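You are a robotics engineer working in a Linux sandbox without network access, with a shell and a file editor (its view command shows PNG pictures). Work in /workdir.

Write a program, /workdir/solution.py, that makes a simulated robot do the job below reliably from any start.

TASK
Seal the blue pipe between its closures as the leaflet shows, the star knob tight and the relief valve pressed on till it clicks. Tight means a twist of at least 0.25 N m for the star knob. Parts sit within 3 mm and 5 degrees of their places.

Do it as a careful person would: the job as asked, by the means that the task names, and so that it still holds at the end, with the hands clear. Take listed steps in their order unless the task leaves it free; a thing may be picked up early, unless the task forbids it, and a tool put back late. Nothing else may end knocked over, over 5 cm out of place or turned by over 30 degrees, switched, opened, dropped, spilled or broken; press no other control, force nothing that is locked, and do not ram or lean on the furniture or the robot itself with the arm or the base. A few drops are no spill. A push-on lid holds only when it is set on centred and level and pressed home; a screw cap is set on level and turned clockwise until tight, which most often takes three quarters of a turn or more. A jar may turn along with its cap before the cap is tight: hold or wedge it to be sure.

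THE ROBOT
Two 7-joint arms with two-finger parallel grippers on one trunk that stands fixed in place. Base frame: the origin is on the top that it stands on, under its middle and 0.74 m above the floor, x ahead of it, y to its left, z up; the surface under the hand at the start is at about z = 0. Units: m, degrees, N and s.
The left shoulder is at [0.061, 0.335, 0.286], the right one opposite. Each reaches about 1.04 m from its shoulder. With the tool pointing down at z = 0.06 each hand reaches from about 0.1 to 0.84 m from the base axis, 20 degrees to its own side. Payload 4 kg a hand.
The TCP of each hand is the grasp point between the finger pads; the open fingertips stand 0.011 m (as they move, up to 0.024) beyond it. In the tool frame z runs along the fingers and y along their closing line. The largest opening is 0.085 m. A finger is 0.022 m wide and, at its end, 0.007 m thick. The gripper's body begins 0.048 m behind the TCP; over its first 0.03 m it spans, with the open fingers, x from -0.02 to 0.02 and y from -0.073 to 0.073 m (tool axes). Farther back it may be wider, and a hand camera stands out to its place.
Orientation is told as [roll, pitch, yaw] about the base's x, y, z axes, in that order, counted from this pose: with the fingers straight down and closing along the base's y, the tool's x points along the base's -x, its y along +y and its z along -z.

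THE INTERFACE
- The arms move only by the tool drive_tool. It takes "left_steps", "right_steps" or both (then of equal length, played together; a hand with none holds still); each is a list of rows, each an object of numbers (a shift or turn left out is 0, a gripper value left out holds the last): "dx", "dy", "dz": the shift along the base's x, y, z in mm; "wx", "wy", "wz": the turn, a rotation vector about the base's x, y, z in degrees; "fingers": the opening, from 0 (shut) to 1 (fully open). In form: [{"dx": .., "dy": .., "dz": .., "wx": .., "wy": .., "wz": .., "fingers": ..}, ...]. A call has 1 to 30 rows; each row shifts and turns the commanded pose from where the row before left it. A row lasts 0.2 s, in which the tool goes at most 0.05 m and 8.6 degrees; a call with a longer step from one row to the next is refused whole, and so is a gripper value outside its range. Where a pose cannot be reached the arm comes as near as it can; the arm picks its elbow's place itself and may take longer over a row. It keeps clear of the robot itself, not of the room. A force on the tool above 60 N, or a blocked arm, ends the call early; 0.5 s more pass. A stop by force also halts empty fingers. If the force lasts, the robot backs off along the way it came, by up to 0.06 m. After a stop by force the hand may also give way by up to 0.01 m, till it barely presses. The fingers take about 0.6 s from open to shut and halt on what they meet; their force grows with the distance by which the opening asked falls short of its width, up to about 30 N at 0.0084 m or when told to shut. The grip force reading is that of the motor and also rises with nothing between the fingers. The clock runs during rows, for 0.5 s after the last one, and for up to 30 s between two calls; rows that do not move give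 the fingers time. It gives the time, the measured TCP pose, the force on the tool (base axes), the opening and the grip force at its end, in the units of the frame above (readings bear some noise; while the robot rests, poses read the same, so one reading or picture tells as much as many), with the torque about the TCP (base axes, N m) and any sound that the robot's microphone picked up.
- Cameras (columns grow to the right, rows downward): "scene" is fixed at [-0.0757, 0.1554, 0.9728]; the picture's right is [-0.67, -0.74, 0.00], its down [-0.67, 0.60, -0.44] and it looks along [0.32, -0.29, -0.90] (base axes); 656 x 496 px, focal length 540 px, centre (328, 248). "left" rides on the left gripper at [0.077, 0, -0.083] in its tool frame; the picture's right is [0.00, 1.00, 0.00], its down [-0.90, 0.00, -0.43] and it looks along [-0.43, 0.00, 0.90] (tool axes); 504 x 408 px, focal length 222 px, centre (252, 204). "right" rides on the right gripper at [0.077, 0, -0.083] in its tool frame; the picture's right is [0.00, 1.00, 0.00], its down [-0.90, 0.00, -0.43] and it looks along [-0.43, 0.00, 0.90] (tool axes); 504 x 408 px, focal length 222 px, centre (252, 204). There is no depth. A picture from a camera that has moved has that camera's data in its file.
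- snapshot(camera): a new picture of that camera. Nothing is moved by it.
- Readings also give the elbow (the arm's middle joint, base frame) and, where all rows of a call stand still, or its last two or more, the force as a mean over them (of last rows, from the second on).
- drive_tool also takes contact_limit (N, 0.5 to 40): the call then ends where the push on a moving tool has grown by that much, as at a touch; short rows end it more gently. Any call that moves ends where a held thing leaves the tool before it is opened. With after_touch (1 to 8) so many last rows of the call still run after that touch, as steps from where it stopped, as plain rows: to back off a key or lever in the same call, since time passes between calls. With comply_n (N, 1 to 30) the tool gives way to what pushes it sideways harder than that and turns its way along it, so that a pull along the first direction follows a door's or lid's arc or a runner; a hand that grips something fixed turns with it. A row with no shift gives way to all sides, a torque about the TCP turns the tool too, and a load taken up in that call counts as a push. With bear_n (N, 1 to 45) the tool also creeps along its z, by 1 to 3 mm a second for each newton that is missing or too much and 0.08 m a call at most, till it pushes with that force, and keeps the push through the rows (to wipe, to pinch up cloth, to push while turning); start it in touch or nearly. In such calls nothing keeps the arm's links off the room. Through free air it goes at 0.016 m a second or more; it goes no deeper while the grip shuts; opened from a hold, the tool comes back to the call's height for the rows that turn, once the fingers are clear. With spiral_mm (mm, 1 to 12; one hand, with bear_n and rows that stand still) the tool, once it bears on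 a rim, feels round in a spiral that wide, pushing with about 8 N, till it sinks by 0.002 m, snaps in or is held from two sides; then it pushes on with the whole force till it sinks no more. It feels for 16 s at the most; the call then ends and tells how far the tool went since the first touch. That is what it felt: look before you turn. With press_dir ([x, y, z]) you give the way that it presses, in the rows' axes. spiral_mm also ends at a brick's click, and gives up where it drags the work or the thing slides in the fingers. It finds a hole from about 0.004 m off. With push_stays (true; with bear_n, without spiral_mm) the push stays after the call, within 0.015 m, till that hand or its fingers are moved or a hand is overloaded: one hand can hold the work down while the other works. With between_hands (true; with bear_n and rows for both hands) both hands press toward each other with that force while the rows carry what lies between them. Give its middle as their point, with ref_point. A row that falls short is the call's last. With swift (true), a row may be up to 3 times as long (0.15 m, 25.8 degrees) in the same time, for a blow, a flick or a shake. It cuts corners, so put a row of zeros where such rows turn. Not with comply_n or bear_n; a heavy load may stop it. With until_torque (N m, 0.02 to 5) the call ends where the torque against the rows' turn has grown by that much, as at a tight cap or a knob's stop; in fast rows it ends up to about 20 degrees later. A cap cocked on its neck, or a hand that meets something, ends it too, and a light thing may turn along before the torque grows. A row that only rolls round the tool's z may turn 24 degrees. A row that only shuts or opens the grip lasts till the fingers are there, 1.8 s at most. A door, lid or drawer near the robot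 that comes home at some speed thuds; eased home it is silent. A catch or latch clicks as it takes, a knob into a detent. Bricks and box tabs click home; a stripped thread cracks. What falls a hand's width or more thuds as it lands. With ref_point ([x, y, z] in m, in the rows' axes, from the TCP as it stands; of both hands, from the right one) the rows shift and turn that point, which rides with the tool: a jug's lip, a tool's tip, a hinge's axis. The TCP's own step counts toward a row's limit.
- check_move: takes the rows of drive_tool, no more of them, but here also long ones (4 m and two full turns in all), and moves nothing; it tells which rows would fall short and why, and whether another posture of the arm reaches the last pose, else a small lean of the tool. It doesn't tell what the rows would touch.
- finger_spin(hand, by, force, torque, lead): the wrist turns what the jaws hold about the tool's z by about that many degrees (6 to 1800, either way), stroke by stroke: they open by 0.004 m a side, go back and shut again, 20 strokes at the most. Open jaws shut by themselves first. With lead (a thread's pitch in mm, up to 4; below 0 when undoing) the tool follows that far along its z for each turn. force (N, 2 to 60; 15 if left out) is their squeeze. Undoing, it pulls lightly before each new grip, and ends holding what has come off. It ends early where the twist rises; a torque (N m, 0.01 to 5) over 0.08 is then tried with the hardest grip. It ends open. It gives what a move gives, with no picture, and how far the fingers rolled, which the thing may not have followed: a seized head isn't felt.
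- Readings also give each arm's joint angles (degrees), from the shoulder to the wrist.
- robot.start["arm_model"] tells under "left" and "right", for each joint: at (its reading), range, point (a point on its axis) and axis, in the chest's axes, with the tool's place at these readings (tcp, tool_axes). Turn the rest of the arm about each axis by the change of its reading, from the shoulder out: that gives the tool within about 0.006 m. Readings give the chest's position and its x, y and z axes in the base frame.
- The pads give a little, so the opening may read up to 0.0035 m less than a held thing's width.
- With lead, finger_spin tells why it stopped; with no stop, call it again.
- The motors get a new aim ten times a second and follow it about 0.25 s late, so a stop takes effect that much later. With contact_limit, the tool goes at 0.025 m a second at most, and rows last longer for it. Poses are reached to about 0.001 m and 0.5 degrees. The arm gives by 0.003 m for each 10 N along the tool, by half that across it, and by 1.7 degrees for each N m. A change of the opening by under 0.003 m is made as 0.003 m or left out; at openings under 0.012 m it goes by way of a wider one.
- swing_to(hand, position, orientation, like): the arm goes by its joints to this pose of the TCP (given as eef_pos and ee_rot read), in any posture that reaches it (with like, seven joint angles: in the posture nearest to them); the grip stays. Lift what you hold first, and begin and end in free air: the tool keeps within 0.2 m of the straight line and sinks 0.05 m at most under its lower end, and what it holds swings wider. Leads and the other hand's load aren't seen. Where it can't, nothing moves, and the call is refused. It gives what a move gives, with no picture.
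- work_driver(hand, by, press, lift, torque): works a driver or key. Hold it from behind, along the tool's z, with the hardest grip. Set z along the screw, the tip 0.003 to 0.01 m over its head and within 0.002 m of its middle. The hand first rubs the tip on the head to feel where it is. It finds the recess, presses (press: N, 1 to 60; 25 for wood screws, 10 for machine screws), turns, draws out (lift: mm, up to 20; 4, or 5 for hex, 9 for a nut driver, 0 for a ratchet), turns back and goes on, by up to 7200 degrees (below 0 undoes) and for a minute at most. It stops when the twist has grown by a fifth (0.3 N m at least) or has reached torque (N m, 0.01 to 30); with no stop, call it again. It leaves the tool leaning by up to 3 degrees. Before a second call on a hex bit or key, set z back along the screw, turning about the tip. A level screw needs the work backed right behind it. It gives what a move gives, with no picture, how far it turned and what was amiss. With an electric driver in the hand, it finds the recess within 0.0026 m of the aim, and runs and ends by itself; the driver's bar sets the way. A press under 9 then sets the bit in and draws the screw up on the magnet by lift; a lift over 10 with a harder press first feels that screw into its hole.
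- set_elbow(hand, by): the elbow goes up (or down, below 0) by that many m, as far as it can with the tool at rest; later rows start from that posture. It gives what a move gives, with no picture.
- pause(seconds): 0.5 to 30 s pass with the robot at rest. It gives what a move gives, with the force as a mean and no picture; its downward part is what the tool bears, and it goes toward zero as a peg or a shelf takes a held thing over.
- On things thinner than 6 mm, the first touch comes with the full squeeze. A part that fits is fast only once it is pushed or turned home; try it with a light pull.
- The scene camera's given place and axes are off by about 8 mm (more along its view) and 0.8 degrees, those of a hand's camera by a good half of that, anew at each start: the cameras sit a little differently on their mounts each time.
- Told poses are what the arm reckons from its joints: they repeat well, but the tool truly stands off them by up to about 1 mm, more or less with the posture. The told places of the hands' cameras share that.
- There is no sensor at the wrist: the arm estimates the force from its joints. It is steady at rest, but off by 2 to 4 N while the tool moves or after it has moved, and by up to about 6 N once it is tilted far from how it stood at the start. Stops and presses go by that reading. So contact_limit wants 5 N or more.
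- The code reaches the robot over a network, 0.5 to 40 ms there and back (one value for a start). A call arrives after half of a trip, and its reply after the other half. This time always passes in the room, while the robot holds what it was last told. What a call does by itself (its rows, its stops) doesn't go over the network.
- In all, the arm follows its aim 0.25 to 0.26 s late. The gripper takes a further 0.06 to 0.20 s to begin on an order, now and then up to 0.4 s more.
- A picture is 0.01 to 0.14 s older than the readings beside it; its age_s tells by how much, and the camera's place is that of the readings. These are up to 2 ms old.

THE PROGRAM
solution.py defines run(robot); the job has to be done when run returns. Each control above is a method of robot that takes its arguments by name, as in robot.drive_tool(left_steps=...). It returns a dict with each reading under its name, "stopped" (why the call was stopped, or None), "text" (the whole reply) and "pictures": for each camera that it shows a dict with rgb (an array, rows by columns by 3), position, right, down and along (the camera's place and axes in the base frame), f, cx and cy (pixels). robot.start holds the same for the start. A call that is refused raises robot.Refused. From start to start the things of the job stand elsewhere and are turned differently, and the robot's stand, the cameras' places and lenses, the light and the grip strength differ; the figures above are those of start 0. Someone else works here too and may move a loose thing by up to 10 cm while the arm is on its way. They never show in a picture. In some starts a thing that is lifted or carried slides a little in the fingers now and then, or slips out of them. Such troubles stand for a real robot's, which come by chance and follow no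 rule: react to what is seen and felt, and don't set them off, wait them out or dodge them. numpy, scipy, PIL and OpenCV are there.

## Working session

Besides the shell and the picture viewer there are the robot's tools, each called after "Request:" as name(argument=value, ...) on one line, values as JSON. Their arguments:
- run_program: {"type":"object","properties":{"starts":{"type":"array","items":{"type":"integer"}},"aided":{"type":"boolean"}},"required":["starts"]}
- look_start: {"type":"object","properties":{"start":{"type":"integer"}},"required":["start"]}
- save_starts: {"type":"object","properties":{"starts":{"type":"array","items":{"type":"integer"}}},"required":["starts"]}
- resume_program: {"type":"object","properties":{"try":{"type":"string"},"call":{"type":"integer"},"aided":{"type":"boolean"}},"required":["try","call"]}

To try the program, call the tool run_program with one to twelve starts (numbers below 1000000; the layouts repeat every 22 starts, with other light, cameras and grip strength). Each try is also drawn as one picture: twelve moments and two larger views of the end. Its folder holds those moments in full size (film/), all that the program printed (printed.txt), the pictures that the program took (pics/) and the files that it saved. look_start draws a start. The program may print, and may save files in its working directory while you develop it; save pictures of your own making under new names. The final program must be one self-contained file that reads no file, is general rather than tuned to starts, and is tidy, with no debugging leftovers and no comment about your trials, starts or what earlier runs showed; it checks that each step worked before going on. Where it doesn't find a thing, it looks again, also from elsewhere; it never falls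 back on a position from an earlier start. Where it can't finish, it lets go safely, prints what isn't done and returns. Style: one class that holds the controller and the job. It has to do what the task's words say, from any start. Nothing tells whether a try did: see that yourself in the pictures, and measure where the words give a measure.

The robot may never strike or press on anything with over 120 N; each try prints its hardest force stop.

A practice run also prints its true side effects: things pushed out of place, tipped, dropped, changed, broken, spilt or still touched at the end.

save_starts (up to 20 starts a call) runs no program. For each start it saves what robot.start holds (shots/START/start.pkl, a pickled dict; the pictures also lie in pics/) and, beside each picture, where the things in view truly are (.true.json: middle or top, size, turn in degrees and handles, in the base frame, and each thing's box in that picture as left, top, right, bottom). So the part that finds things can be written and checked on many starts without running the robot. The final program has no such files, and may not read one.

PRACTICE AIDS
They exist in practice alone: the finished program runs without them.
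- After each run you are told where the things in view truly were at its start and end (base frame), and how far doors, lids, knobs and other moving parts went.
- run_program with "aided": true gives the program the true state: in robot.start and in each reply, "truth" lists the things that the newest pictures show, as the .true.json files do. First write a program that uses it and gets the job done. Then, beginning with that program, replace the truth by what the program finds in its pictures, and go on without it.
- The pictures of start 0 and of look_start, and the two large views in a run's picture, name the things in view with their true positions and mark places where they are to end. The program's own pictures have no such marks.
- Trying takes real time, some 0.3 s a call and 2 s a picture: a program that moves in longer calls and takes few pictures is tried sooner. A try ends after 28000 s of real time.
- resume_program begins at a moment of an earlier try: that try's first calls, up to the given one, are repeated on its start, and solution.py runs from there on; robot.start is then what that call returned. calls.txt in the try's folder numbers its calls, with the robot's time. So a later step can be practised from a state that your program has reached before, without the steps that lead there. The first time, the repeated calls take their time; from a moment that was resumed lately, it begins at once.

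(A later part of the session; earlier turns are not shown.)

```bash
cd /workdir; cat src/c_see.py
```

```text
    # Seeing

    def calibrate(self, hand, view):
        """Finds the hand camera's pose in the tool frame from where the open jaws show in its pictures."""
        tool, mount = self.rotation(hand), self.mounts[hand]
        told = Bag(**{**vars(view), "origin": (view.origin - self.position(hand)) @ tool, "axes": view.axes @ tool})
        if not mount.pictures:
            mount.origin, mount.axes = told.origin, told.axes
        if self.width(hand) < FULL_OPENING - 0.001 or len(mount.pictures) > 7:
            return
        mount.pictures.append(view.rgb)
        told.rgb = np.mean(mount.pictures, 0)
        points, normals = (x[::2] for x in outline(told, OPEN_JAWS, np.zeros(3), np.eye(3)))
        shifts = block(*[np.arange(-14, 14.1, 1.4)] * 3)
        pixels = project(told, shifts[:, None] + points)
        dark = cv2.GaussianBlur(likeness(told.rgb, "dark"), (0, 0), 1.2)
        drops = (sample(dark, pixels - 1.5 * normals) - sample(dark, pixels + 1.5 * normals)).clip(0, 1).sum(1)
        starts = [shifts[number] for number in np.argsort(-drops)[:5]]
        jaws = max((fit(told, [OPEN_JAWS], start, np.eye(3), [0.01] * 6, reaches=(5, 3, 2, 2))
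                    for start in starts), key=lambda found: found.quality * found.shown)
        mount.origin, mount.axes = (told.origin - jaws.centre) @ jaws.turn, told.axes @ jaws.turn

    def develop(self, camera, picture):
        """A picture with its corrected camera, its colours and the places where the robot stands in the way."""
        view = Bag(origin=np.array(picture["position"]), focal=picture["f"], rgb=balanced(picture["rgb"]), doubt=0.02,
                   axes=np.array([picture["right"], picture["down"], picture["along"]]),
                   middle=np.array([picture["cx"], picture["cy"]]) - 0.5)
        view.like = {colour: likeness(view.rgb, colour) for colour in BLOB_LEVELS}
        view.cover = np.full(view.rgb.shape[:2], np.inf, np.float32)
        if camera in HANDS:
            self.calibrate(camera, view)
            tcp, tool, mount = self.position(camera), self.rotation(camera), self.mounts[camera]
            view.origin, view.axes, view.doubt = tcp + tool @ mount.origin, mount.axes @ tool.T, 0.004
            cover(view, [tcp + piece @ tool.T for piece in hand_pieces(self.width(camera))], 0)
        balls = [(np.add(start, share * np.subtract(end, start)), radius)
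                 for start, end, radius in TRUNK for share in np.linspace(0, 1, 16)]
        for hand, arm in self.arms.items():
            centres, radii = self.balls(hand, self.joints(hand)[None], self.width(hand))
            balls += list(zip(centres[0], radii))[:14 if hand == camera else None]
            balls += [(arm.shoulder * (1, 1, share), 0.05) for share in np.linspace(0, 1, 8)]
        cover(view, [np.maximum(centre + radius * BALL, (-9, -9, 0)) for centre, radius in balls])
        return view

    def look(self, camera, picture=None):
        """Takes a picture and brings what is known of the bench up to date."""
        view = self.develop(camera, picture or self.robot.snapshot(camera=camera)["pictures"][camera])
        self.notice_leaflet(view)
        if self.leaflet:
            cover(view, [self.leaflet.centre + LEAFLET_SHEET @ self.leaflet.turn.T])
            self.notice_wall(view)
        if self.held and self.held.hand == camera:
            self.notice_held(view)
        self.notice_plate(view)
        view.known_plate, view.known_parts, view.fallen = self.plate, self.loose, self.fallen
        self.notice_parts(view)
        if self.wall and self.wall.views == WALL_VIEWS:
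            self.notice_strip(view)
        return view

    def notice_leaflet(self, view):
        """Finds the leaflet's stand, which the arms have to keep clear of, by the pattern of its drawings."""
        if self.leaflet and self.leaflet.error < 0.006:
            return
        found = match(view, LEAFLET_MARKS, self.random)
        if found.score > 4:
            found.error = uncertainty(view, found.centre) + 0.03 / found.score
            if not self.leaflet or found.error < self.leaflet.error:
                self.leaflet = found

    def notice_wall(self, view):
        """Gathers evidence for the line behind the leaflet where the bench top meets the wall's dark rail."""
        if not self.wall:
            yaws, depths = (x.ravel() for x in np.meshgrid(np.arange(-25, 25.1, 1), np.arange(0.18, 0.42, 0.006)))
            turns = self.leaflet.turn @ turned(yaws)
            self.wall = Bag(turns=turns, feet=self.leaflet.centre + depths[:, None] * turns[:, :, 1], views=0,
                            scores=-10 * depths - np.abs(yaws) / 10, bare_to=-np.ones(len(STRIP_STOPS)))
        wall = self.wall
        if wall.views < WALL_VIEWS:
            line = wall.feet[:, None] + np.linspace(-0.9, 0.9, 91)[:, None] * wall.turns[:, None, :, 0]
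            for gap in (0.008, 0.022):
                bench, rail = (line + side * gap * wall.turns[:, None, :, 1] for side in (-1, 1))
                rises = np.diff([sample(view.like["black"], project(view, x)) for x in (bench, rail)], axis=0)[0]
                wall.scores += ((rises - 0.5).clip(0, 1) * visible(view, bench) * visible(view, rail)).sum(1)
            wall.centre, wall.turn = wall.feet[wall.scores.argmax()], wall.turns[wall.scores.argmax()]
            wall.views += 1

    def notice_strip(self, view):
        """Notes how far toward the wall the strip shows nothing but the bench top and loose parts."""
        spots = self.wall.centre + STRIP_ROWS @ self.wall.turn.T
        bare = visible(view, spots) & (likeness(sample(view.rgb, project(view, spots)), "dark") < 0.7)
        for thing in self.loose:
            bare |= bulk(thing)(spots) < 0.02
        reached = np.where(bare.cumprod(1), STRIP_ROWS[..., 1], -1).max(1) - view.doubt
        self.wall.bare_to = np.maximum(self.wall.bare_to, minimum_filter1d(reached, 9, mode="constant", cval=-1))

    def rig_pieces(self):
        """Convex pieces of the rod and of the parts that are already in their places."""
        pieces = [self.plate.centre + lathe((5, 20), (5, 187), x=1000 * ROD.x, sides=8) @ self.plate.turn.T]
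        for step in self.seated:
            place = self.place(step)
            pieces.append(place.centre + 1.04 * step.kind.corners @ place.turn.T)
        return pieces

    def notice_plate(self, view):
        """Follows the base plate by its edges, holes, nipple and rod, or finds it anew by its marks."""
        stacked = max([PLATE_TOP] + [step.foot + step.kind.length for step in self.seated if step.post is ROD])
        rod = body(None, lathe((4, min(1000 * stacked + 6, 183)), (4, 184), (3, 187), x=1000 * ROD.x))
        bodies, guesses = PLATE_BODIES + [NIPPLE_BODY, rod], []
        if self.plate:
            cover(view, self.rig_pieces())
            if np.linalg.norm(view.origin - self.on_post(ROD, ROD.top)) < 0.08:  # Too near to be found in the picture.
                bodies.remove(rod)
            guesses.append(fit(view, bodies, self.plate.centre, self.plate.turn, [0.005, 0.005, 0, 0, 0, 0.05]))
        marked = None if guesses and guesses[0].quality > 0.45 else match(view, PLATE_MARKS, self.random)
        if marked and marked.score > 1.4:
            found = fit(view, bodies, marked.centre, marked.turn, [0.01, 0.01, 0, 0, 0, 0.1])
            well_known = self.plate and self.plate.error < 0.005
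            if not well_known or found.quality > 0.5 and np.linalg.norm(found.centre - self.plate.centre) < 0.15:
                guesses.append(found)
        best = max(guesses, key=lambda guess: guess.quality * guess.shown ** 0.5, default=None)
        if best and best.quality * best.shown ** 0.5 > 0.36:
            best.error = uncertainty(view, best.centre) / best.shown
            if best.quality < 0.55 and not (self.plate and best is guesses[0]):
                best.error += 0.005
            if self.supersedes(best, self.plate):
                self.plate = best

    @staticmethod
    def supersedes(new, old):
        """Whether a new sighting is about as exact as the old one, or shows that the thing was moved."""
        if not old or new.error < max(1.3 * old.error, 0.002):
            return True
        return np.linalg.norm(new.centre - old.centre) > 2 * new.error

    def on_bench(self, point, fallen=False):
        """Whether a loose part can be there. Only one that fell can be on the base plate."""
        if min(np.linalg.norm((point - arm.shoulder) * FLAT) for arm in self.arms.values()) > 0.85:
            return False
        if self.wall and not 0.02 < self.depth(point) < 0.95:
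            return False
        if on_plate(self.plate, point):
            return fallen and np.linalg.norm(point - self.on_post(NIPPLE, point[2])) > 0.015
        return True

    def missing(self, kind):
        """How many parts of this kind must still be somewhere on the bench."""
        return kind.count - sum(step.kind is kind for step in self.seated) - bool(self.held and self.held.kind is kind)

    def notice_parts(self, view):
        """Recognises the coloured patches, and follows or forgets the parts that no patch accounts for."""
        found, free = [], ~np.isfinite(view.cover)
        for colour in BLOB_LEVELS:
            kinds = [kind for kind in PARTS if kind.colour == colour and self.missing(kind)]
            for blob in blobs(view, colour, free) if kinds else ():
                middle = centroid(blob).tolist()
                if not any(cv2.pointPolygonTest(thing.blob, middle, False) > 0 for thing in found
                           if thing.kind.colour == colour or thing.kind is PIPE):
                    thing = recognise(view, blob, kinds)
                    if thing and thing.credit > 0.5 and self.on_bench(thing.centre, thing.kind in self.fallen):
                        thing.blob = blob
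                        found.append(thing)
        cover(view, [thing.centre + thing.kind.corners @ thing.turn.T for thing in found if thing.kind.alike])
        kept = []
        for old in self.loose:
            new = next((thing for thing in found if same_spot(old, thing)), None)
            if not new:
                new = measure(view, old)
                new.lead = old.lead
                if new.credit < (0.28 if old.kind in self.fallen and new.shown > 0.9 else 0.4):
                    if new.quality > 0.3 or new.shown < 0.7 or new.error > max(2 * old.error, 0.008):
                        kept.append(old)
                    continue
                found.append(new)
            if not self.supersedes(new, old):
                found = [old if thing is new else thing for thing in found]
        for thing in found:
            thing.view = view
        self.loose = []
        for thing in sorted(found + kept, key=lambda thing: 10 * thing.error - thing.credit):
            if self.missing(thing.kind) and not any(same_spot(thing, other) for other in self.loose):
                self.loose.append(thing)

    def believed(self, kind):
        """The most credible sightings of a kind of part, no more than there can be."""
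        return [thing for thing in self.loose if thing.kind is kind][:self.missing(kind)]
```

```bash
cd /workdir; cat src/d_move.py
```

```text
    # Clearance

    def fixtures(self):
        """What rises above the loose things. Until the leaflet is found, only the arms' first room counts as free."""
        if not self.leaflet:
            return [lambda points: -self.first_room(points), lambda points: points[..., 2] - 0.23]
        leaflet = wedge(self.leaflet, LEAFLET_FACES)
        return [lambda points: leaflet(points) - self.leaflet.error, self.from_wall]

    def depth(self, points):
        """How far in front of the wall's line the points are."""
        return (self.wall.centre - points) @ self.wall.turn[:, 1]

    def along_wall(self, points, values):
        """For each point, the value that belongs to its stretch of the wall."""
        return np.interp((points - self.wall.centre) @ self.wall.turn[:, 0], STRIP_STOPS, values)

    def from_wall(self, points):
        """The distance from the wall, whose line may be 4 degrees off unless the bench was seen right up to it."""
        limits = np.maximum(self.wall.bare_to, -0.01 - 0.07 * np.abs(STRIP_STOPS))
        return self.depth(points) + self.along_wall(points, limits)

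    def strip(self):
        """The distance from those stretches of the strip along the wall that have not been seen bare."""
        whole, cluttered = wedge(self.wall, STRIP_FACES), STRIP_STOPS[self.wall.bare_to < -0.05]
        aside = np.abs(STRIP_STOPS[:, None] - cluttered).min(1)
        return lambda points: np.maximum(whole(points), self.along_wall(points, aside))

    def surroundings(self, thing=None):
        """What the hand may meet low over the bench, apart from the thing that it goes for, and with which balls."""
        obstacles = [(lambda points: points[..., 2], WITHOUT_PADS)]
        obstacles += [(bulk(other, min(other.error, 0.01)), WITH_PADS) for other in self.loose if other is not thing]
        obstacles += [(drum(peg.centre, UP, PIN.radius + min(peg.error, 0.01), PIN.length), WITH_PADS)
                      for peg in self.loose if peg.kind is PEG]
        if self.wall:
            obstacles.append((self.strip() if thing else wedge(self.wall, STRIP_FACES), WITHOUT_PADS))
        if self.plate:
            balls, beside = WITH_PADS if thing else WITHOUT_PADS, thing and not on_plate(self.plate, thing.centre)
            obstacles.append((wedge(self.plate, PLATE_FACES), WITH_PADS if beside else WITHOUT_PADS))
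            obstacles += [(drum(self.on_post(post, 0), UP, post.radius, 2 * post.top), balls) for post in (ROD, NIPPLE)]
            obstacles += [(drum(self.place(step).centre, UP, step.kind.radius, step.kind.length), balls)
                          for step in self.seated]
        return obstacles

    def gaps(self, hand, joints, width, obstacles, both_arms=True):
        """For each row of joint angles, the least gap to each obstacle, each fixture and each part of the robot.

        Without both arms, the other one counts only as far as it cannot make way.
        """
        centres, radii = self.balls(hand, joints, width)
        gaps = [distance(centres[:, which]) - radii[which] for distance, which in obstacles]
        gaps += [distance(centres) - radii for distance in self.fixtures()]
        gaps += [from_segment(centres, start, end) - radii - radius - 0.007 for start, end, radius in TRUNK]
        gaps += [from_segment(centres[:, 9:], arm.shoulder * FLAT, arm.shoulder) - radii[9:] - 0.059
                 for arm in self.arms.values()]
        gaps.append(from_segment(centres[:, 13:], self.arms[hand].shoulder, centres[:, :1]) - radii[13:] - 0.055)
        other = self.body_of(OTHER[hand]) if both_arms else (self.arms[OTHER[hand]].shoulder + [0.06 * UP], 0.06)
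        gaps.append(self.apart(centres, radii, *other) - 0.025)
        return np.stack([gap.min(1) for gap in gaps], 1)

    def body_of(self, hand):
        centres, radii = self.balls(hand, self.joints(hand)[None], self.width(hand))
        return centres[0], radii

    @staticmethod
    def apart(centres, radii, others, sizes):
        """The gap from each ball to the nearest of the others."""
        squares = (centres ** 2).sum(-1)[..., None] + (others ** 2).sum(-1) - 2 * centres @ others.T
        return (np.sqrt(np.maximum(squares, 0)) - sizes).min(-1) - radii

    def airway(self, hand, joints):
        """The gaps for an arm that has to stay above everything loose."""
        clutter = (lambda points: points[..., 2] - CLUTTER, slice(7, None))
        return self.gaps(hand, joints, self.width(hand), [clutter])

    # Moving

    def lose(self, kind, where):
        """Notes that a part has fallen, and where to search for it first."""
        self.held, self.search_around = None, where
        self.fallen.append(kind)

    def call(self, control, **arguments):
        """Runs a control and tells whether it was stopped. A part that has left the hand is a setback."""
        self.state = getattr(self.robot, control)(**arguments)
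        self.clicked |= any(sound in self.state["text"] for sound in ("snap", "click"))
        held = self.held
        if held and (self.width(held.hand) < held.width - 0.008 or self.grip_force(held.hand) < 0.25 * held.force):
            self.lose(held.kind, self.position(held.hand))
            raise Setback("the %s slipped out of the hand" % held.kind.name)
        return bool(self.state["stopped"])

    def drive(self, hand, position, rotation=None, stride=0.03, **options):
        """Moves the tool on a straight line, and tells whether it was stopped."""
        shift, turn = position - self.position(hand), np.zeros(3)
        if rotation is not None:
            turn = Rotation.from_matrix(rotation @ self.rotation(hand).T).as_rotvec(degrees=True)
        count = min(30, int(max(np.linalg.norm(shift) / stride, np.linalg.norm(turn) / 6)) + 1)
        row = dict(zip(("dx", "dy", "dz", "wx", "wy", "wz"), (np.append(1000 * shift, turn) / count).tolist()))
        return self.call("drive_tool", **{hand + "_steps": [row] * count}, **options)

    def settle(self, hand, position, rotation):
        """Corrects the tool's pose until it is within a millimetre."""
        for _ in range(3):
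            twist = Rotation.from_matrix(rotation @ self.rotation(hand).T).magnitude()
            if np.linalg.norm(position - self.position(hand)) + 0.05 * twist < 0.001:
                return
            if self.drive(hand, position, rotation):
                raise Setback(self.state["stopped"])
        if np.linalg.norm(position - self.position(hand)) > 0.003:
            raise Setback("the %s hand does not get to its place" % hand)

    def grip(self, hand, width):
        self.call("drive_tool", **{hand + "_steps": [{"fingers": min(width / FULL_OPENING, 1.0)}]})

    def clearance(self, hand, joints, shift, width, obstacles, both_arms=True):
        """The least gap on a straight shift of the tool from these joint angles, or -1 if the arm cannot make it."""
        path, room = self.track(self.arms[hand], joints[None], shift)
        return self.gaps(hand, path[0, 1:], width, obstacles, both_arms).min() if room[0] > 0.01 else -1

    def check_way(self, hand, position, width, obstacles):
        """Makes sure that the arm can shift the tool straight to this place."""
        if self.clearance(hand, self.joints(hand), position - self.position(hand), width, obstacles) < 0:
            self.dead_ends[hand].append(self.joints(hand))
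            raise Setback("something is in the way of the %s hand" % hand)

    def rise(self, hand):
        """Lifts the hand and its load straight up until they are above everything loose."""
        centres, radii = self.body_of(hand)
        lack = CRUISE - (centres[14:, 2] - radii[14:]).min()
        if lack > 0.004:
            self.drive(hand, self.position(hand) + lack * UP, stride=0.02)

    def route(self, hand, goal):
        """Joint angles to go through on the way to the goal, from two random trees that grow toward each other.

        A gap may be as narrow as at one of the ends; a gap to the room has to widen on the way from there.
        """
        arm, start = self.arms[hand], self.joints(hand)
        ends = np.array([start, goal])
        at_ends = self.airway(hand, ends)
        growth = 0.04 * (np.arange(at_ends.shape[1]) <= len(self.fixtures()))

        def free_share(one, other):
            shares = np.linspace(0, 1, int(np.abs(other - one) @ LEVERS / 0.02) + 2)
            joints = one + shares[:, None] * (other - one)
            away = np.abs(joints[:, None] - ends) @ LEVERS
            needed = np.minimum(0.025, (at_ends - 0.004 + growth * away[..., None]).min(1))
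            blocked = np.any(self.airway(hand, joints) < needed, 1)
            return shares[max(blocked.argmax() - 2, 0)] if blocked.any() else 1.0

        def grow(tree, target):
            parent = min(tree, key=lambda path: np.abs(path[-1] - target) @ LEVERS)
            share = free_share(parent[-1], target)
            if share > 0:
                tree.append(parent + [parent[-1] + share * (target - parent[-1])])
            return share

        if free_share(start, goal) == 1:
            return [start, goal]
        trees = [[start]], [[goal]]
        for attempt in range(400):
            spread = np.array([0.7, 0.4, 0.5, 0.5, 0.5, 0.5, 0.8]) * min(0.4 + attempt / 60, 1.6)
            target = start + self.random.random() * (goal - start) + spread * self.random.normal(size=7)
            target = np.clip(target, arm.low + 0.1, arm.high - 0.1)
            target[3] = max(target[3], 0.5)
            if grow(trees[attempt % 2], target) and grow(trees[1 - attempt % 2], trees[attempt % 2][-1][-1]) == 1:
                break
        else:
            raise NoWay("there is no free way for the %s arm" % hand)
        path = trees[0][-1] + trees[1][-1][-2::-1]
        for _ in range(30):
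            i, j = sorted(self.random.choice(len(path) - 1, 2, replace=False))
            cut = [path[k] + self.random.random() * (path[k + 1] - path[k]) for k in (i, j)]
            if free_share(*cut) == 1:
                path = path[:i + 1] + cut + path[j + 1:]
        kept = [0]
        while kept[-1] < len(path) - 1:
            kept.append(next(k for k in range(len(path) - 1, kept[-1], -1)
                             if k == kept[-1] + 1 or free_share(path[kept[-1]], path[k]) == 1))
        return [path[k] for k in kept]

    def swing(self, hand, start, goal):
        """Goes from one posture to the next, in pieces short enough for the arm to accept."""
        tcp, tool = self.forward(self.arms[hand], np.linspace(start, goal, 9))[:2]
        span, sag = np.abs(goal - start).max(), tcp[[0, -1], 2].min() - tcp[:, 2].min()
        if span < 1.6 and sag < 0.02 and from_segment(tcp, tcp[0], tcp[-1]).max() < 0.08:
            angles = Rotation.from_matrix(tool[-1] @ FINGERS_DOWN).as_euler("xyz", degrees=True)
            try:
                if self.call("swing_to", hand=hand, position=tcp[-1].tolist(), orientation=angles.tolist(),
                             like=np.degrees(goal).tolist()):
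                    raise Setback(self.state["stopped"])
                return
            except self.robot.Refused as refusal:
                if span < 0.3:
                    raise NoWay(str(refusal)) from refusal
        self.swing(hand, start, (start + goal) / 2)
        self.swing(hand, (start + goal) / 2, goal)

    def travel(self, hand, goal):
        """Takes the arm to these joint angles, above everything loose."""
        self.rise(hand)
        try:
            path = self.route(hand, goal)
            for start, end in zip(path, path[1:]):
                self.swing(hand, start, end)
        except NoWay:
            self.dead_ends[hand].append(goal)
            raise

    def make_way(self, hand, centres, radii):
        """Takes an arm away from these balls, if it is near them."""
        def gap(joints):
            return self.apart(*self.balls(hand, joints, self.width(hand)), centres, radii).min(1)

        now = self.joints(hand)
        if gap(now[None])[0] > 0.08:
            return
        grid = np.meshgrid(np.arange(-150, 151, 15), [-15, 0, 20], [25, 45, 70, 95])
        turn, lean, bend = (np.radians(angles).ravel() for angles in grid)
        joints = np.stack([turn, lean, 0 * turn, bend, 0 * turn, np.minimum(np.pi - lean - bend, 1.7),
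                           np.full(len(turn), np.clip(now[6], -2.8, 2.8))], 1)
        gaps = self.airway(hand, joints)
        joints = joints[(gaps[:, :-1].min(1) > 0.025) & (gaps[:, -1] > min(self.airway(hand, now[None])[0, -1], 0.025))]
        if len(joints):
            self.travel(hand, joints[(np.abs(joints - now) @ LEVERS - 20 * np.minimum(gap(joints), 0.14)).argmin()])

    def clear_way(self, hand, joints, width, sight=()):
        """Takes the other arm away from these postures and from points that the camera has to see through."""
        centres, radii = self.balls(hand, joints, width)
        self.make_way(OTHER[hand], np.vstack([*centres, *sight]), np.append(np.tile(radii, len(joints)),
                                                                            np.zeros(len(sight))))

    # Searching

    def look_at(self, target, distance):
        """Looks at a spot with whichever hand gets there most easily, from a place not used before."""
        yaws, tilts = np.meshgrid(np.arange(0, 360, 20) + 20 * self.random.random(), (-15, 0, 15, 30, 45))
        rotations, options = pointing(yaws.ravel(), tilts.ravel()), []
        for hand, mount in self.mounts.items():
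            eyes = target - distance * rotations @ mount.axes[2]
            joints, index = self.postures(self.arms[hand], eyes - rotations @ mount.origin, rotations)
            if len(joints):
                eyes, gaps = eyes[index], self.airway(hand, joints)
                centres, radii = self.balls(hand, joints, self.width(hand))
                hidden = (from_segment(centres[:, :14], eyes[:, None], target) - radii[:14]).min(1) < 0.03
                costs = np.abs(joints - self.joints(hand)) @ LEVERS + (gaps[:, -1] < 0.02) + 2 * hidden
                costs += 3 * bool(self.held and self.held.hand == hand) + 4 * (1 - unit(eyes - target)[:, 2])
                for earlier in self.viewpoints[-6:]:
                    costs += 2 * np.exp(-((eyes - earlier) ** 2).sum(1) / (0.3 * distance) ** 2)
                options += [Bag(cost=costs[i], hand=hand, joints=joints[i], eye=eyes[i])
                            for i in np.flatnonzero(gaps[:, :-1].min(1) > 0.025)]
        for best in sorted(options, key=lambda option: option.cost)[:12:6]:
            with suppress(NoWay):
                self.viewpoints.append(best.eye)
                self.clear_way(best.hand, best.joints[None], self.width(best.hand), np.linspace(best.eye, target, 6))
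                self.travel(best.hand, best.joints)
                return self.look(best.hand)
        return self.look("scene")

    def survey(self, kinds):
        """Looks about until the leaflet, the plate and the parts of these kinds have all been seen from near."""
        spots = block(np.arange(-800, 801, 50), np.arange(-900, 901, 50), 0)
        unseen = np.exp(-((spots - self.search_around * FLAT) ** 2).sum(1) / 0.35 ** 2) + 0.01
        for attempt in range(18):
            things = [self.leaflet, self.plate]
            for kind in kinds:
                things += (self.believed(kind) + [None] * kind.count)[:self.missing(kind)]
            vague = [thing for thing in things if thing and thing.error > (0.02 if thing is self.leaflet else 0.004)]
            if vague and attempt < 14:
                aim = vague[attempt % len(vague)]
                self.look_at(aim.centre, 0.5 if aim is self.leaflet else 0.4)
                self.loose = [thing for thing in self.loose if thing is not aim]
                if self.plate is aim and attempt > 2:
                    self.plate = None
            elif all(things):
                return
            else:
                likely = unseen * [self.on_bench(spot) for spot in spots]
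                near = np.linalg.norm(spots[:, None] - spots, axis=2) < 0.17
                target = spots[(near @ likely).argmax()]
                view = self.look_at(target, 0.45)
                away = np.linalg.norm(spots - target, axis=1)
                unseen *= np.where(visible(view, spots) & (away < 0.3), 0.1, np.where(away < 0.17, 0.5, 1))
                self.look("scene")
```

```bash
cd /workdir; sed -n 1,320p src/e_job.py
```

```text
    # Planning grips

    def on_post(self, post, height):
        """The point at this height on the axis of the rod or the nipple."""
        return self.plate.centre + self.plate.turn @ (post.x, 0, height)

    def place(self, step):
        """Where the step's part belongs."""
        return Bag(centre=self.on_post(step.post, step.foot + step.kind.length / 2), turn=step.turn)

    def opening(self, step):
        """How wide the fingers are as they come down around a part. After failures they make do with less room."""
        return step.width + (0.018 if self.failures < 2 else 0.01)

    def approaches(self, hand, positions, rotations, height, width, obstacles):
        """The ways for a hand to come straight down by this height to one of the poses, with what each costs.

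        Ways near a posture that proved a dead end cost more, and after failures chance has a say in the costs.
        """
        arm = self.arms[hand]
        joints, index = self.postures(arm, positions, rotations)
        if not len(joints):
            return []
        paths, room = self.track(arm, joints, height * UP)
        gaps = self.gaps(hand, paths.reshape(-1, 7), width, obstacles, False).reshape(*paths.shape[:2], -1).min(1)
        costs = np.exp(-gaps.clip(0) / 0.012).sum(1) + 2 * np.exp(-room / 0.15)
        costs += 0.5 * self.failures * self.random.random(len(costs))
        for dead_end in self.dead_ends[hand]:
            costs += 2 * np.exp(-((np.abs(paths - dead_end) @ LEVERS).min(1) / 0.15) ** 2)
        return [Bag(cost=costs[i], path=paths[i], rotation=rotations[index[i]])
                for i in np.flatnonzero((room > 0.05) & (gaps.min(1) > 0.003))]

    def deliveries(self, step, hold, goal, obstacles):
        """The ways to bring a part, so held, down to the goal."""
        rotation, yaws = righted(hold, goal, FINGERS_DOWN), np.arange(0, 360, 15)
        if lies(goal.turn):
            yaws = [heading(goal.turn[:, 2]) - heading(rotation @ hold.turn[:, 2])]
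        rotations, height = turned(yaws) @ rotation, CRUISE + step.kind.length / 2 - goal.centre[2]
        return self.approaches(hold.hand, goal.centre - rotations @ hold.centre, rotations, height,
                               step.width + 0.012, obstacles)

    def plan(self, step, thing, goal, slants):
        """The best way to take the thing so that the same hand can bring it to the goal (if any), or None.

        A camera that looks right along the part cannot tell its height, so such holds cost more.
        """
        top, best = thing.turn @ step.turn[2], None
        sides = [1] if not step.kind.alike else [-1, 1] if lies(thing.turn) else [np.sign(top[2])]
        at_thing, at_goal = self.surroundings(thing), self.surroundings()
        for hand, slant, side in product(HANDS, slants, sides):
            rotations = stances(thing, side * top, slant)
            if not len(rotations):
                continue
            hold = hold_for(step, hand, slant, lies(thing.turn))
            off_axis = np.linalg.norm(np.cross(self.mounts[hand].origin - hold.centre, hold.turn[:, 2]))
            picks = self.approaches(hand, thing.centre - rotations @ hold.centre, rotations, CRUISE,
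                                    self.opening(step), at_thing)
            for pick, drop in product(picks, self.deliveries(step, hold, goal, at_goal) if picks and goal else picks):
                way = np.abs(pick.path[-1] - self.joints(hand)) + np.abs(pick.path[-1] - drop.path[-1])
                tilt = max(angle_between(end.rotation[:, 2], -UP) for end in (pick, drop))
                cost = pick.cost + drop.cost + tilt / 45 + 0.2 * way @ LEVERS + 2 * np.exp(-(off_axis / 0.02) ** 2)
                if not best or cost < best.cost:
                    best = Bag(cost=cost, thing=thing, top=side * top, hold=hold, pick=pick, drop=drop)
        return best

    # Taking a part

    def take(self, step, plan):
        """Comes down on the part in stages, measuring it anew at each, and lifts it."""
        hand, thing, rotation, top = plan.hold.hand, plan.thing, plan.pick.rotation, plan.top
        opening = self.opening(step)
        self.clear_way(hand, np.vstack([plan.pick.path[[0, -1]], plan.drop.path[[0, -1]]]), FULL_OPENING)
        self.grip(hand, FULL_OPENING)
        self.travel(hand, plan.pick.path[-1])
        for height in (0.14, 0.06, 0.0, 0.0):
            view = self.look(hand)
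            thing = self.follow(thing)
            if lies(thing.turn):
                axis = thing.turn[:, 2] * np.sign(thing.turn[:, 2] @ top)
                rotation, top = turned(heading(axis) - heading(top)) @ rotation, axis
            elif step.kind is KNOB and height > 0.1:
                rotation = turned((heading(thing.turn[:, 0]) - heading(rotation[:, 1]) + 18) % 36 - 18) @ rotation
            position = thing.centre - rotation @ plan.hold.centre
            self.check_way(hand, position, opening, self.surroundings(thing))
            if height < 0.1 and self.width(hand) > opening + 0.004:
                self.grip(hand, opening)
            if height == 0 and thing.view is not view:
                raise Setback("the %s is not to be seen" % step.kind.name)
            if self.position(hand)[2] > position[2] + height + 0.01:
                if self.drive(hand, position + height * UP, rotation, **({} if height else {"contact_limit": 12})):
                    raise Setback(self.state["stopped"])
        self.settle(hand, position, rotation)
        self.loose.remove(thing)
        self.grasp(step, plan.hold, thing.centre)
        self.rise(hand)
        self.look(hand)

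    def close_on(self, step, hand):
        """Shuts the hand and makes sure that it has something as wide as the part."""
        self.grip(hand, step.squeeze)
        if not -0.009 < self.width(hand) - step.width < 0.004 or self.grip_force(hand) < 1:
            self.grip(hand, self.opening(step))
            raise Setback("the grip on the %s failed" % step.kind.name)

    def grasp(self, step, hold, centre):
        """Takes hold of the part whose middle is at this place."""
        hand = hold.hand
        self.close_on(step, hand)
        self.hold, self.clicked = hold, False
        self.held = Bag(centre=(centre - self.position(hand)) @ self.rotation(hand) * (1, 0, 1), turn=hold.turn,
                        hand=hand, kind=step.kind, step=step, width=self.width(hand), force=self.grip_force(hand),
                        setbacks=0)

    def follow(self, thing):
        """The newest sighting of a thing that is expected to rest as before."""
        for other in self.loose:
            if same_rest(other, thing) and np.linalg.norm(other.centre - thing.centre) < 0.025:
                return other
        self.search_around = thing.centre
        raise Setback("the %s is not where it was" % thing.kind.name)

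    def notice_held(self, view):
        """Measures how the part has slid down or swivelled between the pads. Only a clear change is believed."""
        held, kind = self.held, self.held.kind
        tcp, tool = self.position(held.hand), self.rotation(held.hand)
        narrowed = min((self.width(held.hand) + 0.0003) / held.step.width, 1) if kind is SEAL else 1
        squeezed = held.turn.T @ np.diag([1, narrowed, 1]) @ held.turn
        pivot = UP * np.clip((0.015 * UP - held.centre) @ held.turn[:, 2], -kind.length / 2, kind.length / 2)
        bodies = [body(shape.colour, *(piece @ squeezed - pivot for piece in shape.pieces), kind=shape.kind)
                  for shape in kind.bodies]
        start, frame, tries = tcp + tool @ (held.centre + held.turn @ pivot), turned(heading(tool[:, 1]) - 90), []
        end_on = abs(unit(start - view.origin) @ tool @ held.turn[:, 2]) > 0.9
        wariness = 2 if end_on or kind is VALVE else 1  # Shiny sides fade from the picture at grazing angles.
        for slip, spin in product(SLIPS, kind.spins):
            found = fit(view, bodies, start - slip.drop * UP, tool @ turned(0, slip.swivel) @ held.turn @ turned(spin),
                        [*slip.spread, 0.3 * (kind is KNOB)], frame, slip.reaches)
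            sunk = start[2] - found.centre[2]
            found.credit = found.quality - wariness * slip.doubt - max(8 * sunk, -30 * sunk)
            tries.append(found)
        found = max(tries, key=lambda found: found.credit)
        centre, turn = (found.centre - found.turn @ pivot - tcp) @ tool, tool.T @ found.turn
        swung = max(kind.length / 2, kind.radius) * (turn - held.turn)[:, 2]
        moved = np.linalg.norm(centre - held.centre + [swung, -swung], axis=1).max()
        if found.credit > 0.35 and moved > wariness * 0.002:
            held.centre, held.turn = centre, turn
        cover(view, [tcp + tool @ held.centre + 1.1 * kind.corners @ (tool @ held.turn).T], 0)

    # Putting a part in its place

    def carry(self, step, goal):
        """Brings the held part above the goal."""
        hand = self.held.hand
        ways = self.deliveries(step, self.held, goal, self.surroundings())
        if not ways:
            raise Setback("the %s hand cannot put the %s down there" % (hand, step.kind.name))
        for way in ways:
            way.cost += 0.2 * np.abs(way.path[-1] - self.joints(hand)) @ LEVERS
            way.cost += self.airway(hand, way.path[[0, -1]])[:, -1].min() < 0.055
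        way = min(ways, key=lambda way: way.cost)
        self.clear_way(hand, way.path[[0, -1]], FULL_OPENING)
        self.travel(hand, way.path[-1])

    def pose_for(self, step, height, aside=0):
        """The tool's pose that holds the part upright around its post, with its foot at this height."""
        hold = self.held or self.hold
        rotation = righted(hold, step, self.rotation(hold.hand))
        return self.on_post(step.post, height + step.kind.length / 2) + aside - rotation @ hold.centre, rotation

    def foot_height(self):
        held = self.held
        return (self.position(held.hand) + self.rotation(held.hand) @ held.centre)[2] - held.kind.length / 2

    def guided(self, step):
        """Whether the held part is a snug one that is already on its post."""
        return not step.play and self.foot_height() < step.post.top

    def align(self, step, aside=0):
        """Centres the held part on its post by a new picture, unless the post already guides it."""
        hand = self.held.hand
        self.look(hand)
        position, rotation = self.pose_for(step, self.foot_height(), aside)
        if np.linalg.norm(position - self.position(hand)) > 0.03 or self.plate.error > 0.008:
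            raise Setback("the base plate is not where it was")
        if not self.guided(step):
            self.settle(hand, position, rotation)

    def lower(self, step, height, force, aside=0):
        """Lowers the held part until its foot is at this height, and tells whether it met something first."""
        hand = self.held.hand
        position, rotation = self.pose_for(step, height, aside)
        if self.guided(step):
            position, rotation = self.position(hand) + (height - self.foot_height()) * UP, None
        return self.drive(hand, position, rotation, stride=0.005, contact_limit=force)

    def insert(self, step):
        """Lowers the held part over its post until it rests, feeling around where it catches."""
        hand, entry = self.held.hand, max(step.post.top + 0.008, step.rest + 0.02)
        self.align(step)
        self.check_way(hand, self.pose_for(step, step.foot)[0], step.width + 0.012, self.surroundings())
        if self.foot_height() > entry:
            self.lower(step, entry, 8)
        for aside in [0, *0.0017 * AROUND]:
            self.align(step, aside)
            if self.foot_height() > step.rest + 0.04:
                if not self.lower(step, step.rest + 0.025, 8, aside):
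                    self.align(step, aside)
            if self.foot_height() < step.rest + 0.04:
                self.lower(step, step.rest - 0.012, step.force, aside)
            if step.catches and self.foot_height() < step.rim + 0.002:
                self.call("drive_tool", **{hand + "_steps": [{}] * 2}, bear_n=10, spiral_mm=3, press_dir=[0, 0, -1])
            if self.foot_height() < step.rest + 0.004:
                return
            self.drive(hand, self.position(hand) + 0.012 * UP, stride=0.005)
        raise Setback("the %s does not go into its place" % step.name)

    def release(self, step):
        self.held = None
        self.grip(self.hold.hand, step.width + 0.012)

    def inspect(self, step, play=0.0):
        """Where a picture shows the part on its post, if need be from higher up. A part not there is a setback."""
        hand, lean = self.hold.hand, 0.02 + 0.5 * play / step.kind.length
        spread = [0.0007 + play / 3] * 2 + [0.005, lean, lean, 0.3 * (step.kind is KNOB)]
        starts = list(product((0, 0.008, 0.016), 0.7 * play * AROUND[:7 if play else 1], step.kind.spins))
        for attempt in range(3):
            if attempt:
                self.drive(hand, self.position(hand) + 0.03 * UP, stride=0.01)
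            view, place = self.look(hand), self.place(step)
            tries = [fit(view, step.kind.bodies, place.centre + lift * UP + aside, place.turn @ turned(spin), spread,
                         floor=step.rim) for lift, aside, spin in starts]
            found = max(tries, key=lambda found: found.quality - 3 * np.linalg.norm(found.centre - place.centre))
            found.foot = found.centre[2] - step.kind.length / 2
            if found.quality > 0.3:
                return found
        self.seated.remove(step)
        self.lose(step.kind, place.centre)
        raise Setback("the %s is not on its post" % step.name)

    def reach_for(self, step):
        """Brings the open hand down around a part that sits on its post, and tells where its middle is."""
        hand, opening, rotation = self.hold.hand, self.opening(step), self.pose_for(step, step.rest)[1]
        self.grip(hand, opening)
        for height in (0.03, 0.0):
            centre = self.inspect(step, step.play).centre
            position = centre - rotation @ self.hold.centre + height * UP
            self.check_way(hand, position, opening, self.surroundings())
            if self.drive(hand, position, rotation, stride=0.005, contact_limit=8):
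                raise Setback("the hand does not get to the %s" % step.name)
        self.settle(hand, position, rotation)
        return centre

    def take_back(self, step):
        """Grips a part again that does not sit right on its post, and lifts it a little."""
        self.grasp(step, self.hold, self.reach_for(step))
        self.seated.remove(step)
        self.drive(self.hold.hand, self.position(self.hold.hand) + 0.015 * UP, stride=0.005)

    def sits(self, step, exactly):
        """Whether the part is seen down on its seat and, if that has to be exact, not tilted by its socket's rim."""
        found = self.inspect(step, step.play * step.catches)
        tilted = step.catches and exactly and angle_between(found.turn[:, 2], step.turn[:, 2]) > 3
        return found.foot < step.rest + 0.0045 and not tilted

    def seat(self, step):
        """Puts the part on its post and sees whether it rests there, even if it slipped on the way down."""
        for attempt in range(4):
            astray = False
            if self.held:
                try:
                    self.insert(step)
                except Setback as setback:
                    if self.held:
                        raise
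                    print("Setback:", setback)
                    astray = step.play and not step.catches
                self.release(step)
                self.seated.append(step)
            else:
                self.reach_for(step)
            if not astray and self.sits(step, exactly=attempt < 2):
                return
            self.take_back(step)
        raise Setback("the %s does not sit right" % step.name)

    def tighten(self, step):
        """Turns the knob down until the twist has risen twice running. One that binds too early is taken off again."""
        hand, rises = self.hold.hand, 0
        position, rotation = self.pose_for(step, step.rest)
        if np.linalg.norm(position - self.position(hand)) > 0.0025 or angle_between(self.rotation(hand)[:, 2], -UP) > 2:
            self.reach_for(step)
        for _ in range(8):
            self.call("finger_spin", hand=hand, by=720, lead=1.25, torque=TIGHTENING_TORQUE)
            rises = rises + 1 if "twist" in (self.state["stopped"] or "") else 0
            if rises == 2:
                break
        if self.inspect(step).foot > step.foot + 0.004:
            self.reach_for(step)
            self.call("finger_spin", hand=hand, by=-1800, lead=-1.25)
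            self.take_back(step)
            raise Setback("the star knob does not run down its thread")
        if rises < 2:
            raise Setback("the star knob does not get tight")

    def press_on(self, step):
        """Presses on the valve's cap with the shut fingers until it has clicked and is firmly down.

        The arm gives sideways under the load, which would cock the valve, so each small step steers back.
        """
        hand, rotation = self.hold.hand, self.rotation(self.hold.hand)
        tip = toe(rotation, PAD_HALF_WIDTH)
        cap = self.on_post(step.post, step.foot + step.kind.length)
        home = cap - rotation @ tip
        self.drive(hand, self.position(hand) * FLAT + (home[2] + 0.035) * UP)
        self.grip(hand, 0)
        self.check_way(hand, home, 0, self.surroundings())
        self.settle(hand, home + 0.012 * UP, rotation)
        unloaded, shifts = self.upward_force(hand), []
        for _ in range(25):
            lack = cap - self.position(hand) - self.rotation(hand) @ tip
```

```bash
cd /workdir; sed -n 320,640p src/e_job.py
```

```text
            lack = cap - self.position(hand) - self.rotation(hand) @ tip
            if self.upward_force(hand) - unloaded > (20 if self.clicked else 38) or lack[2] > 0.004:
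                break
            shifts.append(lack * FLAT - 0.002 * UP)
            self.drive(hand, self.position(hand) + shifts[-1])
        self.drive(hand, self.position(hand) - sum(shifts), stride=0.01)
        self.settle(hand, home + 0.035 * UP, rotation)
        self.grip(hand, FULL_OPENING)
        self.inspect(step)
        if not self.clicked or abs(lack[2]) > 0.004:
            raise Setback("the relief valve does not go home")

    # Putting a part aside

    def room(self, spots, thing=None):
        """How far the spots are from each thing but this one, and from where the bench may end at its front."""
        feet = [drum(foot, UP, 0.06, 1) for foot in self.feet]
        distances = [distance for distance, _ in self.surroundings(thing)[1:]] + self.fixtures() + feet
        edge = self.depth(self.landmarks).max() + 0.03
        return np.stack([distance(spots) for distance in distances] + [edge - self.depth(spots)], 1)

    def free_spots(self):
        """Roomy spots among the bench's landmarks or between them and the wall, those near the plate first."""
        spots = self.random.dirichlet([0.15] * len(self.landmarks), 900) @ self.landmarks
        spots += (self.random.random(len(spots)) ** 3 * self.depth(spots))[:, None] * self.wall.turn[:, 1]
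        room, middle = self.room(spots).min(1), self.plate.centre if self.plate else self.landmarks.mean(0)
        order = np.argsort(np.linalg.norm(spots - middle, axis=1) - 2 * np.minimum(room, 0.1))
        chosen = []
        for spot in spots[order][room[order] > 0.06]:
            if all(np.linalg.norm(spot - other) > 0.07 for other in chosen):
                chosen.append(spot)
        return chosen

    def put_down(self, step, goal):
        """Stands or lays the held part on the bench."""
        hand = self.held.hand
        self.carry(step, goal)
        self.look(hand)
        rotation = righted(self.held, goal, self.rotation(hand))
        position = goal.centre - rotation @ self.held.centre
        self.check_way(hand, position, step.width + 0.012, self.surroundings())
        self.settle(hand, position + 0.025 * UP, rotation)
        self.drive(hand, position - 0.001 * UP, rotation, stride=0.005, contact_limit=6)
        self.release(step)
        self.loose.append(Bag(**vars(goal), error=0.003, credit=0.5, lead=0.15, ring=0))
        self.look(hand)
        self.rise(hand)

    def strokes(self, thing):
        """The strokes of the shut fingertips that move a part toward free room, their starts counted from its middle.

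        A slender part that lies is rolled, and any other is pushed at its foot, one on its rim rather so that it tips.
        """
        kind, axis, corners = thing.kind, thing.turn[:, 2], thing.kind.corners @ thing.turn.T
        on_side, crest = abs(axis[2]) < 0.5, corners[:, 2].max()
        rolls = on_side and kind.slender
        for yaw in (90, 270) if rolls else range(0, 360, 20):
            way = turned(heading(axis) + yaw)[:, 0]
            shift = way * (0.022 if rolls else 0.055)
            line = thing.centre + np.linspace(0, 0.8, 5)[:, None] * shift
            room = self.room(line, thing)
            if rolls:
                starts = [(crest + 0.01) * UP + along * kind.length * axis - 0.004 * way for along in (0, 0.3, -0.3)]
            else:
                behind = ((corners @ way).min() - 0.016) * way
                floor = PLATE_TOP * (wedge(self.plate, PLATE_FACES[:4])(line + behind).min() < 0.014)
                height = max(floor + 0.005 - thing.centre[2], 0.003 if on_side else -1)
                starts = [behind + height * UP] * int(height < crest - 0.004)
            if np.all(room > np.minimum(room[0], kind.radius) - 0.002):
                cost = 3 * np.exp(-room[-1] / 0.04).sum() + 10 * on_side * abs(np.cross(axis, way)[2])
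                cost += sum(6 * np.exp(-((line[-1] - spot) ** 2).sum() / 0.03 ** 2) for spot in self.nudged_from)
                yield from (Bag(start=start, shift=shift, rolls=rolls, cost=cost) for start in starts)

    def plan_nudge(self, thing):
        """The best stroke that a hand can make, or None."""
        obstacles, itself, options = self.surroundings(thing), (bulk(thing), WITH_PADS), []
        for stroke, hand in product(self.strokes(thing), HANDS):
            yaws, tilts = np.meshgrid(heading(stroke.shift) + np.arange(0, 360, 30), NUDGING_TILTS)
            rotations = pointing(yaws.ravel(), tilts.ravel())
            starts = [thing.centre + stroke.start - rotation @ toe(rotation, 0.007) for rotation in rotations]
            for way in self.approaches(hand, np.array(starts), rotations, CRUISE, 0, [*obstacles, itself]):
                way.cost += stroke.cost + angle_between(way.rotation[:, 2], -UP) / 30
                options.append(Bag(hand=hand, stroke=stroke, **vars(way)))
        return next((way for way in sorted(options, key=lambda way: way.cost)
                     if self.clearance(way.hand, way.path[0], way.stroke.shift, 0, obstacles, False) > 0.003), None)

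    def nudge(self, thing):
        """Moves a part that no hand can take with the shut fingertips."""
        plan = self.plan_nudge(thing)
        if not plan:
            raise Setback("no hand gets to the %s" % thing.kind.name)
        hand, rotation, stroke = plan.hand, plan.rotation, plan.stroke
        self.clear_way(hand, plan.path[[0, -1]], FULL_OPENING)
        self.grip(hand, 0)
        self.travel(hand, plan.path[-1])
        for height in (0.1, 0.0):
            self.look(hand)
            thing = self.follow(thing)
            position = thing.centre + stroke.start - rotation @ toe(rotation, 0.007)
            self.check_way(hand, position, 0, self.surroundings(thing))
            if self.drive(hand, position + height * UP, rotation, **({} if height else {"contact_limit": 8})):
                raise Setback(self.state["stopped"])
        for start in (position, position + stroke.shift / 2)[:1 + stroke.rolls]:
            self.check_way(hand, start + stroke.shift, 0, self.surroundings(thing))
            self.settle(hand, start, rotation)
            if stroke.rolls:
                self.drive(hand, start - 0.014 * UP, stride=0.002, contact_limit=5)
                self.drive(hand, self.position(hand) - 0.002 * UP)
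            self.drive(hand, self.position(hand) + stroke.shift, stride=0.002, contact_limit=10)
            self.drive(hand, self.position(hand) + 0.01 * UP - 0.2 * stroke.shift * (not stroke.rolls), stride=0.003)
        self.loose.remove(thing)
        self.nudged_from.append(thing.centre)
        self.search_around = thing.centre + stroke.shift
        self.drive(hand, position + 0.03 * UP)
        self.rise(hand)
        self.grip(hand, FULL_OPENING)
        self.look(hand)

    def relay(self, step, thing):
        """Moves a part that no hand can take straight to its place, if possible to where one can."""
        lying, options = lies(thing.turn) and step.kind.slender, []
        slants, turns = (LYING_SLANTS, turned(np.arange(0, 360, 30), 90)) if lying else (SLANTS, [step.turn])
        for spot in self.free_spots()[:12] if self.plan(step, thing, None, slants) else ():
            for goal in (on_spot(step.kind, spot, turn) for turn in turns):
                plan = self.plan(step, thing, goal, slants)
                if plan:
                    onward = self.plan(step, goal, self.place(step), step.slants)
                    cost = 2 * onward.cost if onward else 100 + 10 * self.random.random()
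                    options.append(Bag(cost=plan.cost + cost, plan=plan, goal=goal, onward=onward))
            if any(option.onward for option in options):
                break
        if options:
            best = min(options, key=lambda option: option.cost)
            self.take(step, best.plan)
            self.put_down(step, best.goal)
        else:
            self.nudge(thing)

    def put_aside(self):
        """Gets rid of the held part without dropping it."""
        step, hand = self.held.step, self.held.hand
        turns = [step.turn, *turned(np.arange(0, 360, 60), 90)][:7 if step.kind.slender else 1]
        for turn, spot in product(turns, self.free_spots()):
            goal = on_spot(step.kind, spot, turn)
            if self.deliveries(step, self.held, goal, self.surroundings()):
                self.put_down(step, goal)
                return
        self.drive(hand, self.position(hand) - self.foot_height() * UP, contact_limit=6)
        self.release(step)
        self.rise(hand)

    # Turning a part over

    def meet(self, offset, facing):
        """Brings the hand with the part over a free spot, and the other hand a little way in front of it.

        The offset and the facing tell the first hand's pose in the other one's tool frame once both have the part.
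        """
        giver, taker, count = self.held.hand, OTHER[self.held.hand], 12000
        below = self.free_spots() or [self.position(giver) * FLAT]
        spots = self.random.choice(below, count) + self.random.uniform(0.28, 0.5, (count, 1)) * UP
        rotations = Rotation.random(count, self.random).as_matrix()
        giving, index = self.postures(self.arms[giver], spots + rotations @ offset, rotations @ facing)
        free = self.airway(giver, giving)[:, :-1].min(1) > 0.025
        taking, pair = self.postures(self.arms[taker], spots[index[free]], rotations[index[free]])
        giving, index = giving[free][pair], index[free][pair]
        paths, room = self.track(self.arms[taker], taking, -STANDOFF * rotations[index, :, 2])
        gaps = np.minimum(*(self.airway(taker, paths[:, end])[:, :-1].min(1) for end in (0, -1)))
        taking, ways = paths[:, -1], []
        costs = (np.abs(giving - self.joints(giver)) + np.abs(taking - self.joints(taker))) @ LEVERS
        costs += 5 * spots[index, 2] - 2 * room + 3 * np.exp(-gaps / 0.04)
        for i in np.flatnonzero((gaps > 0.025) & (room > 0.1)):
            centres, radii = self.balls(giver, giving[[i]], self.width(giver))
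            if self.apart(*self.balls(taker, taking[[i]], self.width(taker)), centres[0], radii).min() > 0.025:
                ways.append(i)
        for i in sorted(ways, key=lambda i: costs[i])[:20:5]:
            with suppress(NoWay):
                self.clear_way(giver, np.linspace(self.joints(giver), giving[i], 4), FULL_OPENING)
                self.travel(giver, giving[i])
                self.travel(taker, taking[i])
                return
        raise Setback("the hands have no room to meet")

    def hand_over(self, step):
        """Passes the held part to the other hand, which takes it from the opposite side and crosswise.

        The first hand lets go by degrees, so that a squeezed seal does not spring out of the other.
        """
        held, giver, taker = self.held, self.held.hand, OTHER[self.held.hand]
        hold = hold_for(step, taker, 0)
        hold.centre = hold.centre + (-0.002 if step.width == 2 * step.kind.radius else 0.0005) * UP
        facing = hold.turn @ turned(-heading(held.turn[1])) @ held.turn.T
        offset = hold.centre - facing @ held.centre
        self.grip(taker, step.width + 0.018)
        self.meet(offset, facing)
        rotation = self.rotation(giver) @ facing.T
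        position = self.position(giver) - rotation @ offset
        try:
            self.settle(taker, position - 0.03 * rotation[:, 2], rotation)
            if self.drive(taker, position, rotation, stride=0.005, contact_limit=8):
                raise Setback(self.state["stopped"])
            self.settle(taker, position, rotation)
            held.force = 0
            self.close_on(step, taker)
            self.held = None
            for slack in (-0.004, -0.001, 0.002, 0.018):
                self.grip(giver, held.step.width + slack)
            self.grasp(step, hold, position + rotation @ hold.centre)
        finally:
            if not self.held:
                self.lose(step.kind, position)
            self.drive(taker, position - STANDOFF * rotation[:, 2], rotation, stride=0.01)

    def turn_over(self, step, thing):
        """Takes a part that rests upside down and stands it on the bench the right way up."""
        plan = self.plan(inverted(step), thing, None, SLANTS)
        if plan:
            self.take(inverted(step), plan)
            self.hand_over(step)
            self.put_aside()
        else:
            self.nudge(thing)

    # The job

    def fetch(self, step):
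        """Finds the step's part and takes it, by way of another spot if need be."""
        self.survey([step.kind])
        things = self.believed(step.kind)
        if not (things and self.plate and self.leaflet):
            raise Setback("the %s, the base plate or the leaflet is not to be found" % step.name)
        handy = [thing for thing in things if step.kind.alike or thing.turn[2] @ step.turn[2] > -0.5]
        plans = [self.plan(step, thing, self.place(step), step.slants) for thing in handy]
        thing = (handy + [thing for thing in things if thing not in handy])[self.failures // 2 % len(things)]
        if any(plans):
            self.take(step, min(filter(None, plans), key=lambda plan: plan.cost))
        elif thing in handy:
            self.relay(step, thing)
        else:
            self.turn_over(step, thing)

    def assemble(self, step):
        """Does whatever is left to do of a step."""
        for _ in range(3):
            if not self.held and step not in self.seated:
                self.fetch(step)
        if self.held:
            self.survey([])
            if not self.plate:
                raise Setback("the base plate is not to be found")
            self.carry(step, self.place(step))
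        elif step not in self.seated:
            raise Setback("no hand can take the %s to its place" % step.name)
        self.seat(step)
        if step.kind is KNOB:
            self.tighten(step)
        if step.kind is VALVE:
            self.press_on(step)
        self.rise(self.hold.hand)

    def recover(self, step, giving_up=False):
        """Frees the empty hands, lifts both and doubts what was seen of the step's part.

        A held part that has twice given trouble is put down to be taken anew.
        """
        for hand in HANDS:
            if self.width(hand) < 0.055 and not (self.held and self.held.hand == hand):
                self.grip(hand, 0.058)
            self.rise(hand)
        self.look("scene")
        for thing in self.believed(step.kind):
            thing.error = max(thing.error, 0.005)
        if self.held:
            self.held.setbacks += 1
            if giving_up or self.held.setbacks > 1:
                self.put_aside()

    def attempt(self, action, *arguments):
        """Tells whether the action got through."""
        try:
            action(*arguments)
        except (Setback, self.robot.Refused) as setback:
            print("Setback:", setback)
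            return False
        return True

    def run(self):
        """Takes the steps in their order, each one again after a setback, until all are done or one keeps failing."""
        for camera in ("scene", *HANDS):
            self.look(camera, self.robot.start["pictures"][camera])
        for hand in HANDS:
            self.attempt(self.rise, hand)
        self.attempt(self.survey, [step.kind for step in STEPS])
        self.landmarks = np.vstack([self.feet, *(thing.centre * FLAT for thing in self.loose if thing.error < 0.005)])
        left = list(STEPS)
        while left and self.failures < 8:
            if self.attempt(self.assemble, left[0]):
                left, self.failures = left[1:], 0
            else:
                self.failures += 1
                self.attempt(self.recover, left[0])
        if left:
            self.attempt(self.recover, left[0], True)
            print("Not done:", ", ".join(step.name for step in left))
        else:
            self.attempt(self.make_way, self.hold.hand, self.on_post(ROD, ROD.top)[None], 0.05)
            print("The pipe is sealed, the star knob is tight and the relief valve is on.")


def run(robot):
    PipeTestJob(robot).run()
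```

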